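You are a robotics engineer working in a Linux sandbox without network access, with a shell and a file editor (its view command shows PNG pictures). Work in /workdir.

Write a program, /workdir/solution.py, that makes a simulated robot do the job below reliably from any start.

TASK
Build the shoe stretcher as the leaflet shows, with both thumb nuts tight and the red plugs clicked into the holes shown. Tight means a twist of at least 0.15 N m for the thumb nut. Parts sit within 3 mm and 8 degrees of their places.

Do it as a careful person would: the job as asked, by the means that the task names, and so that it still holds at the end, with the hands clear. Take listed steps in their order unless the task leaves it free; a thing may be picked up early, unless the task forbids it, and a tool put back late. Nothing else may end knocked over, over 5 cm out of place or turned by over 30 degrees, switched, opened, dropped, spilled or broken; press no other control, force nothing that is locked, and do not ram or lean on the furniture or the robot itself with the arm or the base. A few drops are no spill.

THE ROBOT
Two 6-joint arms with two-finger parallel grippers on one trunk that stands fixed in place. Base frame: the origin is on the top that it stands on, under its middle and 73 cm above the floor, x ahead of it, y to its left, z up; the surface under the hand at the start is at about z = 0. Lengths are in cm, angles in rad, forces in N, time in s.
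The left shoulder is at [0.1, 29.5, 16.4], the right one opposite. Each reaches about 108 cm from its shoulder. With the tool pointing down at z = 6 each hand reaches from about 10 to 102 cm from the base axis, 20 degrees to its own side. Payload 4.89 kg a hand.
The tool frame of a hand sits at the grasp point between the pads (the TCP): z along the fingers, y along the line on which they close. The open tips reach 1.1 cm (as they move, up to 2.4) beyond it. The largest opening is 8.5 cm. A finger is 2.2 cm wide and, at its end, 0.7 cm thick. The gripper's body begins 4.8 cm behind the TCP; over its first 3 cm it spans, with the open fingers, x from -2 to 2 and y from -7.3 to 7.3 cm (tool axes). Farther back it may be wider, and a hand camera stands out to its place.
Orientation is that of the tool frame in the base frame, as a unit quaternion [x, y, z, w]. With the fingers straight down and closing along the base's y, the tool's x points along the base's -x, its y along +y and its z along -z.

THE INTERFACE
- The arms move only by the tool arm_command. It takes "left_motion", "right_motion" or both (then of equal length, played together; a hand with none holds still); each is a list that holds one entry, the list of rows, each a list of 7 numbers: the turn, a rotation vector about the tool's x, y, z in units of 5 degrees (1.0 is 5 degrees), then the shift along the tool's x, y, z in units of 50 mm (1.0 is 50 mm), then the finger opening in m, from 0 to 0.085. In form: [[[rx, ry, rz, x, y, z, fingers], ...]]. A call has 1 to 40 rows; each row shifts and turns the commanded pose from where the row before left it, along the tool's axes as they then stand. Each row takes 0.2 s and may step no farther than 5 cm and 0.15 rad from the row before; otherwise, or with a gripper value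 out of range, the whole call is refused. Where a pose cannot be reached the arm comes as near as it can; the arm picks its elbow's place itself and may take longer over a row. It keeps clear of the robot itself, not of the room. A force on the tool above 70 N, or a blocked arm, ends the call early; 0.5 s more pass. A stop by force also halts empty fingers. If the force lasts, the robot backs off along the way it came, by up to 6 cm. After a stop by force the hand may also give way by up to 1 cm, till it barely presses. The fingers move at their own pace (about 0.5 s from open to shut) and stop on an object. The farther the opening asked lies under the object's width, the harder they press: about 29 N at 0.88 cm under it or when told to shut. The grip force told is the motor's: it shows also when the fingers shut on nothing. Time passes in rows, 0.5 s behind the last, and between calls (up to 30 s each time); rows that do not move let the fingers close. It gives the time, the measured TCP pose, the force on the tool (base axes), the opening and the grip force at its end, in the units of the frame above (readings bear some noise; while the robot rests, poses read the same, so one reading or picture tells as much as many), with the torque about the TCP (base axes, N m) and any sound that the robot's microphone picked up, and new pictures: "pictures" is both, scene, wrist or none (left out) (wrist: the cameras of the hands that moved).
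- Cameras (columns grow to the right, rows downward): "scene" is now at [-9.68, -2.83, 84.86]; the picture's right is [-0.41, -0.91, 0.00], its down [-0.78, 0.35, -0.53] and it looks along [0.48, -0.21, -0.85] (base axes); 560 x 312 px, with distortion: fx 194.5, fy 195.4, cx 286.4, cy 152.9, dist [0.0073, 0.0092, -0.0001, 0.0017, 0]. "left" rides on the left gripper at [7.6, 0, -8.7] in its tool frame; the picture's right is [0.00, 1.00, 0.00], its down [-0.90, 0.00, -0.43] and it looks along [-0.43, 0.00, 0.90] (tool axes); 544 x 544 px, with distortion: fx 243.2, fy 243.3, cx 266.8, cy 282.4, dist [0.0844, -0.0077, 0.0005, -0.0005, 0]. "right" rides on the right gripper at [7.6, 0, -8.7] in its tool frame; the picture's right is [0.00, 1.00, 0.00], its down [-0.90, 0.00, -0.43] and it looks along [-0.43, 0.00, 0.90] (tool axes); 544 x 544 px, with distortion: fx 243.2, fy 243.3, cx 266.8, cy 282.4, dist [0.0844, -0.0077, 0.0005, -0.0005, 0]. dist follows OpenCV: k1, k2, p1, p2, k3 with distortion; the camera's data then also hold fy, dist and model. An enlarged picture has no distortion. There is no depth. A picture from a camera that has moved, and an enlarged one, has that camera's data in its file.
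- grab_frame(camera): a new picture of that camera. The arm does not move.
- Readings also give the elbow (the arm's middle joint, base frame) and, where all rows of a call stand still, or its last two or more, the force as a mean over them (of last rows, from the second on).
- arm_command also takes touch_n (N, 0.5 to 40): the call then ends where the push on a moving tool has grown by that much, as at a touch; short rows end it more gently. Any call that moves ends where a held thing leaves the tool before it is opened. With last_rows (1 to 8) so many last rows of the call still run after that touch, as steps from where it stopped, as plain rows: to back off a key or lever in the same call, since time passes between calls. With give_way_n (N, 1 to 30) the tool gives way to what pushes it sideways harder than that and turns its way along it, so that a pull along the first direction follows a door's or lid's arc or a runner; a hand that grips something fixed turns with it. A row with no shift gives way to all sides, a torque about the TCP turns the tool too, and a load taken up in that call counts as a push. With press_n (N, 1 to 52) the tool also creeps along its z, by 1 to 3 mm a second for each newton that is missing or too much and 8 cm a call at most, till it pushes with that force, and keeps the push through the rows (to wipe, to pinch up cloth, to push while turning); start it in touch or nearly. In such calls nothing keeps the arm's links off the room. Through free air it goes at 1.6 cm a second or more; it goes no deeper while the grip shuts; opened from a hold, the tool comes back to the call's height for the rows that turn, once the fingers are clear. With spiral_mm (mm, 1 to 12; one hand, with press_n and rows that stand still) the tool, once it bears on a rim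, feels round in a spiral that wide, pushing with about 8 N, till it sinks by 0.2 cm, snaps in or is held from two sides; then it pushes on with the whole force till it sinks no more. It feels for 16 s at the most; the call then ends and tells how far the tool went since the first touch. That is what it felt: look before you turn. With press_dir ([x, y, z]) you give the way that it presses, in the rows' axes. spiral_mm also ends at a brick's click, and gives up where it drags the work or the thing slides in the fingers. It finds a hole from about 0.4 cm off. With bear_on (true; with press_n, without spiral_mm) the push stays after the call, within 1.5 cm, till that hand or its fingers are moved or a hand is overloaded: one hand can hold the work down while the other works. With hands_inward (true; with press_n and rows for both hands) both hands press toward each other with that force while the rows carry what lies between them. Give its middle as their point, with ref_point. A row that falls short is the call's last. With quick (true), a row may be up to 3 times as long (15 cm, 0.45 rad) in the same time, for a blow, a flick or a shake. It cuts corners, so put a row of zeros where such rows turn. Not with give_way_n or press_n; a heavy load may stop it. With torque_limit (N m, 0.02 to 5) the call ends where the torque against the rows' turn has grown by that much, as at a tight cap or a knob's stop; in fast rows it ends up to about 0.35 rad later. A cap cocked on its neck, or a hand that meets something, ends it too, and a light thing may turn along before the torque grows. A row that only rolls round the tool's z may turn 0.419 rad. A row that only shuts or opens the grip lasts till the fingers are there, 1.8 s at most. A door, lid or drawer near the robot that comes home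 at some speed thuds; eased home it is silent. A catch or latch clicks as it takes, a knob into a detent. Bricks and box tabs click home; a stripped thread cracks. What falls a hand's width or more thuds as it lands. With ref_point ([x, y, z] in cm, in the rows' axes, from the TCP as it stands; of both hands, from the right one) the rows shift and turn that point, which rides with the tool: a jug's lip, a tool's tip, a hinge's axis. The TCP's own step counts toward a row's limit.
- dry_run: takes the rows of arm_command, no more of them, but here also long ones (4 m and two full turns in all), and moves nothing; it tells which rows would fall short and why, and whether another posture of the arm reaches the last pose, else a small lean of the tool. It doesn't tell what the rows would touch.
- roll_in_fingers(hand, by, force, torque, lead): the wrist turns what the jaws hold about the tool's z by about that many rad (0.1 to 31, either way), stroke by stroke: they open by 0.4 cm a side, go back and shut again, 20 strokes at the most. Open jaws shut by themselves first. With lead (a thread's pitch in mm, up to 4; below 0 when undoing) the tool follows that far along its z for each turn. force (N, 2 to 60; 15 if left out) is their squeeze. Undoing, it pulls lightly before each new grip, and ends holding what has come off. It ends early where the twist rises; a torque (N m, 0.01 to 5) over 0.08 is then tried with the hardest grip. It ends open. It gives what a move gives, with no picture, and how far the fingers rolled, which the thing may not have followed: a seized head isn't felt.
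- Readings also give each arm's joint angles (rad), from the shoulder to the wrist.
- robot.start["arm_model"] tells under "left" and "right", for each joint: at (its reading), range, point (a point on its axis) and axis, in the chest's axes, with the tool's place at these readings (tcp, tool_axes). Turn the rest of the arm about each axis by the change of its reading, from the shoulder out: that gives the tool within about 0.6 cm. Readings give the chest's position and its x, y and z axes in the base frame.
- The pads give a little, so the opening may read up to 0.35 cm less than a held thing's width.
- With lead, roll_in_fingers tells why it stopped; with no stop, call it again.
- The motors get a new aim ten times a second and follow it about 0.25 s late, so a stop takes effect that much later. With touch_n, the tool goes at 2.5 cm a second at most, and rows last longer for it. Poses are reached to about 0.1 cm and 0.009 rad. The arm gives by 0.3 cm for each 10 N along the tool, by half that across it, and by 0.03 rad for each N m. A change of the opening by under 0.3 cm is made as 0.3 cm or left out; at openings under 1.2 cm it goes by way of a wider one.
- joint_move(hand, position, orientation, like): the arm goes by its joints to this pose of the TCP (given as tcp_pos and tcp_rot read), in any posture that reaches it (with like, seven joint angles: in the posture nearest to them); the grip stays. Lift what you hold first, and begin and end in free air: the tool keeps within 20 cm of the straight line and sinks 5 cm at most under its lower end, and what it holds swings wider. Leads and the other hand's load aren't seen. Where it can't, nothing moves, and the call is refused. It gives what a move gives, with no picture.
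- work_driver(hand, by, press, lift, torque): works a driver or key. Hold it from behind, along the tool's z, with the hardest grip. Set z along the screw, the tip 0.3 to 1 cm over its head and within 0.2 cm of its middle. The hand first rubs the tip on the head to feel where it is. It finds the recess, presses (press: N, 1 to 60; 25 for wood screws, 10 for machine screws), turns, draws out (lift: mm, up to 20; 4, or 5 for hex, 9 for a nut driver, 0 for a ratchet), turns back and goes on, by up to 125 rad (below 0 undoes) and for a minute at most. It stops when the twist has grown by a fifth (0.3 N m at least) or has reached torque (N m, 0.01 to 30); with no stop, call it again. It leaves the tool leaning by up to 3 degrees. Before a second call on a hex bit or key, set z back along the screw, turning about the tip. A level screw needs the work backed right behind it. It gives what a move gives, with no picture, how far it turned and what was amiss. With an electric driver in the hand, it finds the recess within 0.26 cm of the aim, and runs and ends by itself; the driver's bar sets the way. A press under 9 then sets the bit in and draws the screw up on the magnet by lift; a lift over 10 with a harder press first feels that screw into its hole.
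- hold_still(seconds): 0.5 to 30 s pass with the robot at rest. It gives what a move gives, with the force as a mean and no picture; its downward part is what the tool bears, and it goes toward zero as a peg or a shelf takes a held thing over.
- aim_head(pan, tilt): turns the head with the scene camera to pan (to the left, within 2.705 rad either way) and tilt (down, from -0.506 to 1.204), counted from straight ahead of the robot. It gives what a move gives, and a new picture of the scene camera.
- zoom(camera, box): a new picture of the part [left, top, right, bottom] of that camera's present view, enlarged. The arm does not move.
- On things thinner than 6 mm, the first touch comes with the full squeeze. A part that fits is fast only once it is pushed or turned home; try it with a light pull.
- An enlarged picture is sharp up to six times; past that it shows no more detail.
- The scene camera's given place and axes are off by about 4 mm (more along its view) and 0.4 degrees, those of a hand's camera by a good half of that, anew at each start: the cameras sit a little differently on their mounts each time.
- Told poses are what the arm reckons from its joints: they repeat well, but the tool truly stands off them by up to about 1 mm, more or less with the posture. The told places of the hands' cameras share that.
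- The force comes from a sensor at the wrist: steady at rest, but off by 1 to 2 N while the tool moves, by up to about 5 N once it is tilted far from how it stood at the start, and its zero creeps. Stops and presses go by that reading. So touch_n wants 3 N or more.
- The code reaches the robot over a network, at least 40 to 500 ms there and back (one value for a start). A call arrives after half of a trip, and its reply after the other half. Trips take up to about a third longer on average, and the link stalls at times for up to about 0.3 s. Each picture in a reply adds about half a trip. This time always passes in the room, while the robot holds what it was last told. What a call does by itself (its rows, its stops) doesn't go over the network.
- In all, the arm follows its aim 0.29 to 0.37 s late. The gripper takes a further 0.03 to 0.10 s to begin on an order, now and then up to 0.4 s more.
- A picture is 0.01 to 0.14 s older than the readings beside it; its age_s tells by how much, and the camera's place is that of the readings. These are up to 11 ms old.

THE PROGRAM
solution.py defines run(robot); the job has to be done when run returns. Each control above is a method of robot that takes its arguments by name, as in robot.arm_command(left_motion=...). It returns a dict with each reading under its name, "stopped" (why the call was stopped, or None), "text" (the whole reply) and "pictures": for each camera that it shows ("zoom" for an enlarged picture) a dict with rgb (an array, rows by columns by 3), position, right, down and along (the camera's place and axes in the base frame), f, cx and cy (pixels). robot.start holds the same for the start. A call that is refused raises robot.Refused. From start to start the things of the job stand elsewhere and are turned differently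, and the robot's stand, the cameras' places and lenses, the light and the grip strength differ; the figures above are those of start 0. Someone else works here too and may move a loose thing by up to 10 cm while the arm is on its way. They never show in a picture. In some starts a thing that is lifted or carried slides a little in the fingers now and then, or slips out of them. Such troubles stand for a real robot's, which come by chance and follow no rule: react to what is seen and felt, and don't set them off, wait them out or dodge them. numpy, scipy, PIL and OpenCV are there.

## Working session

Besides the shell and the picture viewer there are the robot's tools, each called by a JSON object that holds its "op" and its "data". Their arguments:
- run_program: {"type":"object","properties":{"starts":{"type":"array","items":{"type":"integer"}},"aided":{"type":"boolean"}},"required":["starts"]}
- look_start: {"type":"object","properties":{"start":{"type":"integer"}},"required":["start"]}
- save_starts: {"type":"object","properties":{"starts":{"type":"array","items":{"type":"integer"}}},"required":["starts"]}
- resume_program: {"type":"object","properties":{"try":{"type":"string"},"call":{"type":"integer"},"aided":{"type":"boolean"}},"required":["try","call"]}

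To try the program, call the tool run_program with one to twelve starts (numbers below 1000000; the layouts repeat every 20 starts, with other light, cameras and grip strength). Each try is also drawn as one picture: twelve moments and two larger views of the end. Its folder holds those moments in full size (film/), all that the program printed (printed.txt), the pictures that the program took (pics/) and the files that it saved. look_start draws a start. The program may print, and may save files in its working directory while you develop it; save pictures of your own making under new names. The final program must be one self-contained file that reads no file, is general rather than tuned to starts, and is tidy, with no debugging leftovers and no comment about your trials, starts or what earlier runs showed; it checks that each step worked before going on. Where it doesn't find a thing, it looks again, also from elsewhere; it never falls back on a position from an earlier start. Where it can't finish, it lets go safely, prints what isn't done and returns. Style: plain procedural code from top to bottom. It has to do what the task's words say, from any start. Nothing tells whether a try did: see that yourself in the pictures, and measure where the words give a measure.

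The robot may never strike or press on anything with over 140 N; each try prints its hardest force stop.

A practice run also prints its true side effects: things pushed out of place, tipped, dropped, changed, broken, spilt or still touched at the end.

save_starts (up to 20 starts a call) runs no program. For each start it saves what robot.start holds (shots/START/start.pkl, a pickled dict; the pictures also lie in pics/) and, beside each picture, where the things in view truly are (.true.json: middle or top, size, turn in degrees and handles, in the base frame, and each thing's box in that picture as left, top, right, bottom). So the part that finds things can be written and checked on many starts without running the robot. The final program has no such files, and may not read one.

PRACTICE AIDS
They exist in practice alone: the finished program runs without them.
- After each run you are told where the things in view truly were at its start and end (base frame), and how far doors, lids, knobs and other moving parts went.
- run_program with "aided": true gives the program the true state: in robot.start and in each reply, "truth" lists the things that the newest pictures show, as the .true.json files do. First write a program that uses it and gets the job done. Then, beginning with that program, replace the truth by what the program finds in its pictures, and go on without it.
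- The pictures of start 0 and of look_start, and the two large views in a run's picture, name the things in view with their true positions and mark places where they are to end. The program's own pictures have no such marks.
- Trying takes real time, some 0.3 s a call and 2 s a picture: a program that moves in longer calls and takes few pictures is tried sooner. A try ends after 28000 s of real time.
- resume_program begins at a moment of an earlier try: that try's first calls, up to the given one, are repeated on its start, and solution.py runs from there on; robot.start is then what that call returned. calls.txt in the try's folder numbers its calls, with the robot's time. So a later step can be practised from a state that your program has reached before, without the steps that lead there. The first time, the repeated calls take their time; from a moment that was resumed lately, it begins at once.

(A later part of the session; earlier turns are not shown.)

```bash
cd /workdir; for f in dev/debug.py dev/quick.py dev/rep.py dev/ed.py dev/off.py dev/mj.py tmp/s3.py tmp/l1.py tmp/h1.py; do echo "#### $f"; cat $f; done; ls runs | tail -5; ls runs/014* | head -30
```

```text
#### dev/debug.py

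# ================================================================ development hooks
import builtins, pickle, time, os, traceback
_log=open('log.txt','w')
def log(*a): builtins.print(*a,file=_log,flush=True)
def print(*a): builtins.print(*a); log('PRINT',*a)
np.set_printoptions(precision=2,suppress=True,linewidth=200)
def ps(p): return 'None' if p is None else f"{p[:3,3].round(2)} yaw {np.degrees(yaw_of(p)):.1f} lean {np.degrees(swing(UP,p[:3,2]*np.sign(p[2,2])))[:2].round(1)}{' FLIP' if p[2,2]<0 else ''}"
def ds(p): v=six(p); return f"{v[:3].round(2)} {np.degrees(v[3:]).round(1)}"
DBG=Record(n=0,calls=0,truth={},pics=0,save=True,quiet=0,t0=time.time(),known={})
class Spy:
    def __init__(s,r): s.r=r; s.start=r.start; s.Refused=r.Refused; s.note(r.start)
    def note(s,o):
        if o.get('truth'): DBG.last_truth=o['truth']
    def __getattr__(s,name):
        def f(**k):
            DBG.calls+=1; o=getattr(s.r,name)(**k); s.note(o)
            if name=='zoom': return o
            if name=='dry_run':
                if 'fall short' in o['text']: log(f'   #{DBG.calls} dry',o['text'][:130].replace('\n',' '))
                return o
            hs=[h for h in HANDS if h+'_motion' in k or k.get('hand')==h]
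            opt={a:b for a,b in k.items() if 'motion' not in a}
            for h in hs:
                q=frame(o[h+'_tcp_pos'],Rotation.from_quat(o[h+'_tcp_rot']).as_matrix())
                log(f"   #{DBG.calls} t{o['t']:.0f} {h[0].upper()} {name if name!='arm_command' else len(k[h+'_motion'][0])} {opt or ''} {q[:3,3]} y{np.degrees(yaw_of(q[:3,:3]@DOWN)):.1f} F{o.get(h+'_mean force') or o[h+'_force']} T{o[h+'_wrist_torque']} w{o[h+'_grip_width']} g{o[h+'_grasp_force']}",(o['stopped'] or '').replace('the force on the tool changed by as much as was asked','TOUCH').split(';')[0][:120])
            extra=[l for l in o['text'].split('\n') if not any(l.startswith(p) for p in ('t:','left_','right_','chest','head','truth','left joints','right joints','stopped in row'))]
            if extra: log('      >',' | '.join(extra)[:500])
            return o
        return f
_make_view=make_view
def make_view(hand,picture,tool_pose,opening):
    v=_make_view(hand,picture,tool_pose,opening); DBG.pics+=1; v.id=DBG.pics
    v.raw=dict(picture,hand=hand,opening=opening,tool=tool_pose,mount=job.mount[hand],error=job.camera_error[hand].copy(),truth=getattr(DBG,'last_truth',None),
        state={k:getattr(job,k,None) for k in ('poses','seats','cast','board','board_size','leaflet','load')})
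    if DBG.save:
        r=dict(v.raw); r['rgb']=None; r['png']=cv2.imencode('.jpg',v.rgb[:,:,::-1],[cv2.IMWRITE_JPEG_QUALITY,97,cv2.IMWRITE_JPEG_SAMPLING_FACTOR,cv2.IMWRITE_JPEG_SAMPLING_FACTOR_444])[1]; pickle.dump(r,open(f'v{v.id:03d}.pkl','wb'))
    return v
def overlay(v,m,pose,blockers=(),text=''):
    im=v.rgb[:,:,::-1].copy()
    for u in project(v,apply(pose,m.point[visible_edges(v,m,pose,blockers)])): cv2.circle(im,(int(round(u[0])),int(round(u[1]))),1,(0,255,0),-1)
    cv2.putText(im,text,(4,16),0,0.5,(0,255,255)); return im
TRUTH={'stretcher spindle':('spindle',[-4.5,0,2.95]),'left wooden toe half':('left half',[5.7,.35,2.1]),'right wooden toe half':('right half',[5.7,-.35,2.1]),'wooden heel block':('heel',[-.2,0,2.05]),'brass hinge plate':('plate',[0,0,.15]),'thumb nut':('nut',[0,0,.7]),'red bunion plug':('plug',[0,0,.2])}
def truth_of(v,kind,p):
    c=[(np.array(t['centre'])-apply(p,TRUTH[t['name']][1]),t) for t in v.raw['truth'] or [] if TRUTH.get(t['name'],[0])[0]==kind]
    if not c: return ''
    d,t=min(c,key=lambda a:norm(a[0])); return f" | true-fit {d.round(2)} yaw {t['yaw']} tilt {t['tilt']}"
_fit=fit
def fit(model,pose,views,spread,blockers=(),*a,**k):
    p,q=_fit(model,pose,views,spread,blockers,*a,**k)
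    if DBG.quiet: return p,q
    name=([n for n,m in MODELS.items() if m is model]+['spindle'])[0]; DBG.n+=1
    log(f'  fit{DBG.n:03d} v{[v.id for v in views]} {name} q {q:.2f} {ps(p)} | moved {ds(inv(pose)@p)}'+truth_of(views[-1],name,p))
    if DBG.save: cv2.imwrite(f'f{DBG.n:03d}.jpg',np.hstack([overlay(v,model,p,blockers,f'{DBG.n} {name} {q:.2f}') for v in views[:2]]),[cv2.IMWRITE_JPEG_QUALITY,85])
    return p,q
_search=search
def search(view,name,*a):
    DBG.quiet=1; r=_search(view,name,*a); DBG.quiet=0
    log(f'  search v{view.id} {name}:',' ; '.join(f'{s:.2f} {ps(p)}' for s,p in r[:3]),truth_of(view,name.rstrip(' 123'),r[0][1]) if r else '')
    return r
def _traced(f):
    def g(*a,**k):
        log(f'== {f.__name__}',*[x for x in a if isinstance(x,(str,int))],f'[{time.time()-DBG.t0:.0f}s]'); r=f(*a,**k)
        if r is not None and not isinstance(r,Record): log(f'   <- {f.__name__}',ps(r) if getattr(r,'shape',0)==(4,4) else str(r).replace('\n','')[:150] if f.__name__!='calibrate' else f'{ds(job.camera_error[a[0]])} {ps(r[0])} misfit {r[1]:.2f}')
        return r
    g.__name__=f.__name__; return g
for _n in 'survey read_leaflet tune_camera calibrate lay_spindle spindle_place fit_half fit_plate fit_nut fit_heel fit_plug take put_on find inspect check_seat press_on hold_knob run_down twist_tight set_down clear_hands lay_out sight_seat'.split():
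    if _n in globals(): globals()[_n]=_traced(globals()[_n])
_run=run
def run(robot):
    try: _run(Spy(robot))
    except Exception: log(traceback.format_exc()); raise
    finally: log('END',f'[{time.time()-DBG.t0:.0f}s]',DBG.calls,'calls')

_choose=choose_grip
def choose_grip(hand,name,pose,*a):
    r=_choose(hand,name,pose,*a)
    log(f'   choose_grip {hand} {name} at {ps(pose)} ->', r and f'tool {ps(r.pose@r.grip)} open {r.opening:.1f} goal tool {ps(r.goal@r.grip)}')
    return r
#### dev/quick.py

def fit_nut(name, side):
    log('== fit_nut (quick)',name)
    seat, thread = frame([0, side * STUD_Y, SEAT + HUMP + PLATE_THICK]), 0.8
    hand = bring(name, seat)
    let_go(hand, 0.9)
    add_to_stretcher(name, above(seat, check_seat(hand, name, seat, thread)))
#### dev/rep.py
# compact report of a run: python dev/rep.py 014
import sys,glob,re
for d in sorted(glob.glob(f'/workdir/runs/{sys.argv[1]}_*'),key=lambda s:int(s.split('start')[1].split('_')[0])):
    try: L=open(d+'/log.txt').read().split('\n')
    except Exception: print(d,'no log'); continue
    out=[]
    for i,l in enumerate(L):
        if l.startswith('PRINT'): out.append(f'[{i+1}] '+l[6:110])
        if l.startswith('== find') or l.startswith('== lay_out'): out.append(f'[{i+1}] '+l[3:].split('[')[0].strip())
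        if l.startswith('Traceback'): out.append(f'[{i+1}] TRACEBACK '+[x for x in L[i:] if 'Error' in x or 'Refused' in x][-1][:150])
    n=sum(l.startswith('== sight_seat') for l in L); m=sum(l.startswith('== put_on') for l in L)
    t=[re.search(r' t(\d+) ',l)[1] for l in L if re.match(r'   #\d+ t\d+ ',l)]
    print(d.split('_',1)[1],f'puts {m}/{n} t{t[-1] if t else 0}',L[-2][:24],'|',' ; '.join(out))
#### dev/ed.py
def sub(path, old, new, count=1):
    path='/workdir/src/'+path if '/' not in path else path
    s=open(path).read()
    assert old in s, (path, old[:60])
    open(path,'w').write(s.replace(old,new,count))
def between(path, a, b, new):
    path='/workdir/src/'+path if '/' not in path else path
    s=open(path).read(); i=s.index(a); j=s.index(b,i) if b else len(s)
    open(path,'w').write(s[:i]+new+s[j:])
#### dev/off.py
# offline helpers: exec src, load saved views
import glob,pickle,os,sys,time
for _f in sorted(glob.glob('/workdir/src/*.py')): exec(compile(open(_f).read(),_f,'exec'))
np.set_printoptions(precision=2,suppress=True,linewidth=200)
job.camera_error={h:np.eye(4) for h in HANDS}
TRUTH={'stretcher spindle':('spindle',[-4.5,0,2.95]),'left wooden toe half':('left half',[5.7,.35,2.1]),'right wooden toe half':('right half',[5.7,-.35,2.1]),'wooden heel block':('heel',[-.2,0,2.05]),'brass hinge plate':('plate',[0,0,.15]),'thumb nut':('nut',[0,0,.7]),'red bunion plug':('plug',[0,0,.2])}
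def true_poses(truth):
    out=[]
    for t in truth:
        if t['name'] in TRUTH:
            n,o=TRUTH[t['name']]; out.append((n,flat(t['centre'],np.radians(t['yaw']))@frame(-np.array(o)),t))
    return out
def ps(p): return f"{p[:3,3].round(2)} yaw {np.degrees(yaw_of(p)):.1f} lean {np.degrees(swing(UP,p[:3,2]))[:2].round(1)}"
def ds(p): v=six(p); return f"{v[:3].round(2)} {np.degrees(v[3:]).round(1)}"
def load(f):
    d=pickle.load(open(f,'rb'))
    if d.get('rgb') is None: d['rgb']=cv2.imdecode(d['png'],1)[:,:,::-1].copy()
    if 'error' in d: job.camera_error[d['hand']]=d['error']
    v=make_view(d['hand'],d,d['tool'],d['opening']); v.truth=d.get('truth'); v.raw=d; return v
def overlay(v,m,pose,blockers=(),im=None,col=(0,255,0),r=1):
    im=v.rgb[:,:,::-1].copy() if im is None else im
    for u in project(v,apply(pose,m.point[visible_edges(v,m,pose,blockers)])): cv2.circle(im,(int(round(u[0])),int(round(u[1]))),r,col,-1)
    return im
def montage(ims,n,size=None,out='/workdir/tmp/a.png'):
    if size: ims=[cv2.resize(i,(size,size*i.shape[0]//i.shape[1]),interpolation=cv2.INTER_AREA) for i in ims]
    ims=list(ims)+[ims[0]*0]*(-len(ims)%n)
    cv2.imwrite(out,np.vstack([np.hstack(ims[i:i+n]) for i in range(0,len(ims),n)]))
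SURVEYS=sorted(glob.glob('/workdir/runs/007_*')+glob.glob('/workdir/runs/008_*'),key=lambda s:int(s.split('start')[1]))
#### dev/mj.py
import sys,cv2,numpy as np,pickle,os
run=sys.argv[1]; n=int(sys.argv[2]); size=int(sys.argv[3]); ims=[]
for a in sys.argv[4:]:
    r=run
    if ':' in a: r,a=a.split(':')
    if a[0]=='v': im=cv2.imdecode(pickle.load(open(f'runs/{r}/v{int(a[1:]):03d}.pkl','rb'))['png'],1)
    else: im=cv2.imread(f'runs/{r}/f{int(a):03d}.jpg')
    for k in range(im.shape[1]//im.shape[0]): ims.append(cv2.resize(im[:,k*544:k*544+544],(size,size),interpolation=cv2.INTER_AREA))
ims+=[ims[0]*0]*(-len(ims)%n)
cv2.imwrite('tmp/a.png',np.vstack([np.hstack(ims[i:i+n]) for i in range(0,len(ims),n)]))
#### tmp/s3.py
# survey on saved wide pictures with the real search()
import sys
exec(open('/workdir/dev/off.py').read())
if len(sys.argv)>2:
    for _f in sorted(glob.glob(sys.argv[2]+'/*.py')): exec(compile(open(_f).read(),_f,'exec'))
    job.camera_error={h:np.eye(4) for h in HANDS}
for r in SURVEYS[int(sys.argv[1])::2]:
    views=[load(f'{r}/{n}.pkl') for n in ('sw_left','sw_right')]
    job.cast={v.hand:colour_cast(v) for v in views}
    job.board,job.board_size=find_board(views); job.leaflet=find_leaflet(views); job.poses={}; job.stretcher=MODELS['spindle']
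    TP=[x for v in views for x in true_poses(v.truth)]
    t0=time.time(); out=[]
    for name in ["plug 1","plug 2","plug 3","block","spindle","left half","right half","heel","plate","nut 1","nut 2"]:
        kind=name.rstrip(' 123'); m=MODELS[kind]
        c=sorted([g for v in views for g in search(v,name)],key=lambda g:-g[0])
        def err(p): return min([norm(apply(p,m.middle)-apply(tp,m.middle))+(kind not in('nut','plug'))*abs(wrap((yaw_of(p)-yaw_of(tp))*(1+(kind=='plate'))))*3 for k,tp,_ in TP if k==kind] or [0])
        if not c: out.append(name+' none'); continue
        job.poses[name]=c[0][1]; e=err(c[0][1]); wrong=max([s for s,p in c if err(p)>1.5] or [0])
        out.append(f"{kind[:5]} {c[0][0]:.2f}"+('' if e<1.2 else f'!!({e:.1f})')+f"<{wrong:.2f}>")
    print(r[-7:],' '.join(out).replace('0.','.'),round(time.time()-t0,1),flush=True)
#### tmp/l1.py
exec(open('/workdir/dev/off.py').read())
for r in SURVEYS:
    views=[load(f'{r}/{n}.pkl') for n in ('sw_left','sw_right')]
    job.cast={v.hand:colour_cast(v) for v in views}
    job.board,job.board_size=find_board(views); job.leaflet=find_leaflet(views)
    t=time.time(); print(r[-8:],plug_marks(load(f'{r}/leaf.pkl')),round(time.time()-t,2))
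#### tmp/h1.py
exec(open('dev/off.py').read())
import re,collections
cases=[]
for d in sorted(glob.glob('runs/014_*')):
    for m in re.finditer(r'fit\d+ v\[(\d+)\] ([a-z ]+) q ([\d.]+) \[([^\]]+)\]',open(d+'/log.txt').read()):
        if float(m[4].split()[2])>4.5 and m[2]!='spindle':
            r=pickle.load(open(f'{d}/v{int(m[1]):03d}.pkl','rb')); l=r['state']['load'][r['hand']]
            if l and l.name.rstrip(' 123')==m[2]: cases.append((f'{d}/v{int(m[1]):03d}.pkl',m[2]))
cases=sorted(set(cases)); print(len(cases))
S={'now':[0.3,0.1,0.15,0.04,0.08,0.08],'a':[0.2,0.1,0.5,0.04,0.08,0.08],'b':[0.3,0.1,1.0,0.04,0.08,0.08],'c':[1,0.1,1,0.04,0.08,0.08],'d':[0.15,0.1,1.0,0.02,0.04,0.08]}
res=collections.defaultdict(list); rng=np.random.default_rng(0)
for f,name in cases[int(sys.argv[1])::2]:
    v=load(f); l=v.raw['state']['load'][v.hand]; p=v.tool@l.pose; off=[o for n,o in TRUTH.values() if n==name][0]
    t=min((t for t in v.truth if TRUTH.get(t['name'],[0])[0]==name),key=lambda t:norm(t['centre']-apply(p,off)))
    if t['tilt']>4: continue
    p=shifted(p,t['centre']-apply(p,off))
    for slide in (0,0.4):
        e=shifted(p,v.tool[:3,:3]@[rng.normal()*0.07,0,0]+UP*(slide+rng.normal()*.07))
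        for k,s in S.items():
            q,ql=fit(MODELS[name],e,[v],s,pivot=v.tool@frame([0,0,1.8]))
            res[name[-4:],slide,k].append([*((apply(q,off)-t['centre'])@v.tool[:3,:3]),ql])
for k in sorted(res):
    a=np.array(res[k]); print(k,len(a),'mean',a.mean(0),'sd',a.std(0)[:3])
014_start227
014_start229
014_start230
014_start231
014_start237
runs/014_start220:
calls.txt
f001.jpg
f002.jpg
f003.jpg
f004.jpg
f005.jpg
f006.jpg
f007.jpg
f008.jpg
f009.jpg
f010.jpg
f011.jpg
f012.jpg
f013.jpg
f014.jpg
f015.jpg
f016.jpg
f017.jpg
f018.jpg
f019.jpg
f020.jpg
f021.jpg
f022.jpg
f023.jpg
f024.jpg
f025.jpg
f026.jpg
f027.jpg
f028.jpg
```

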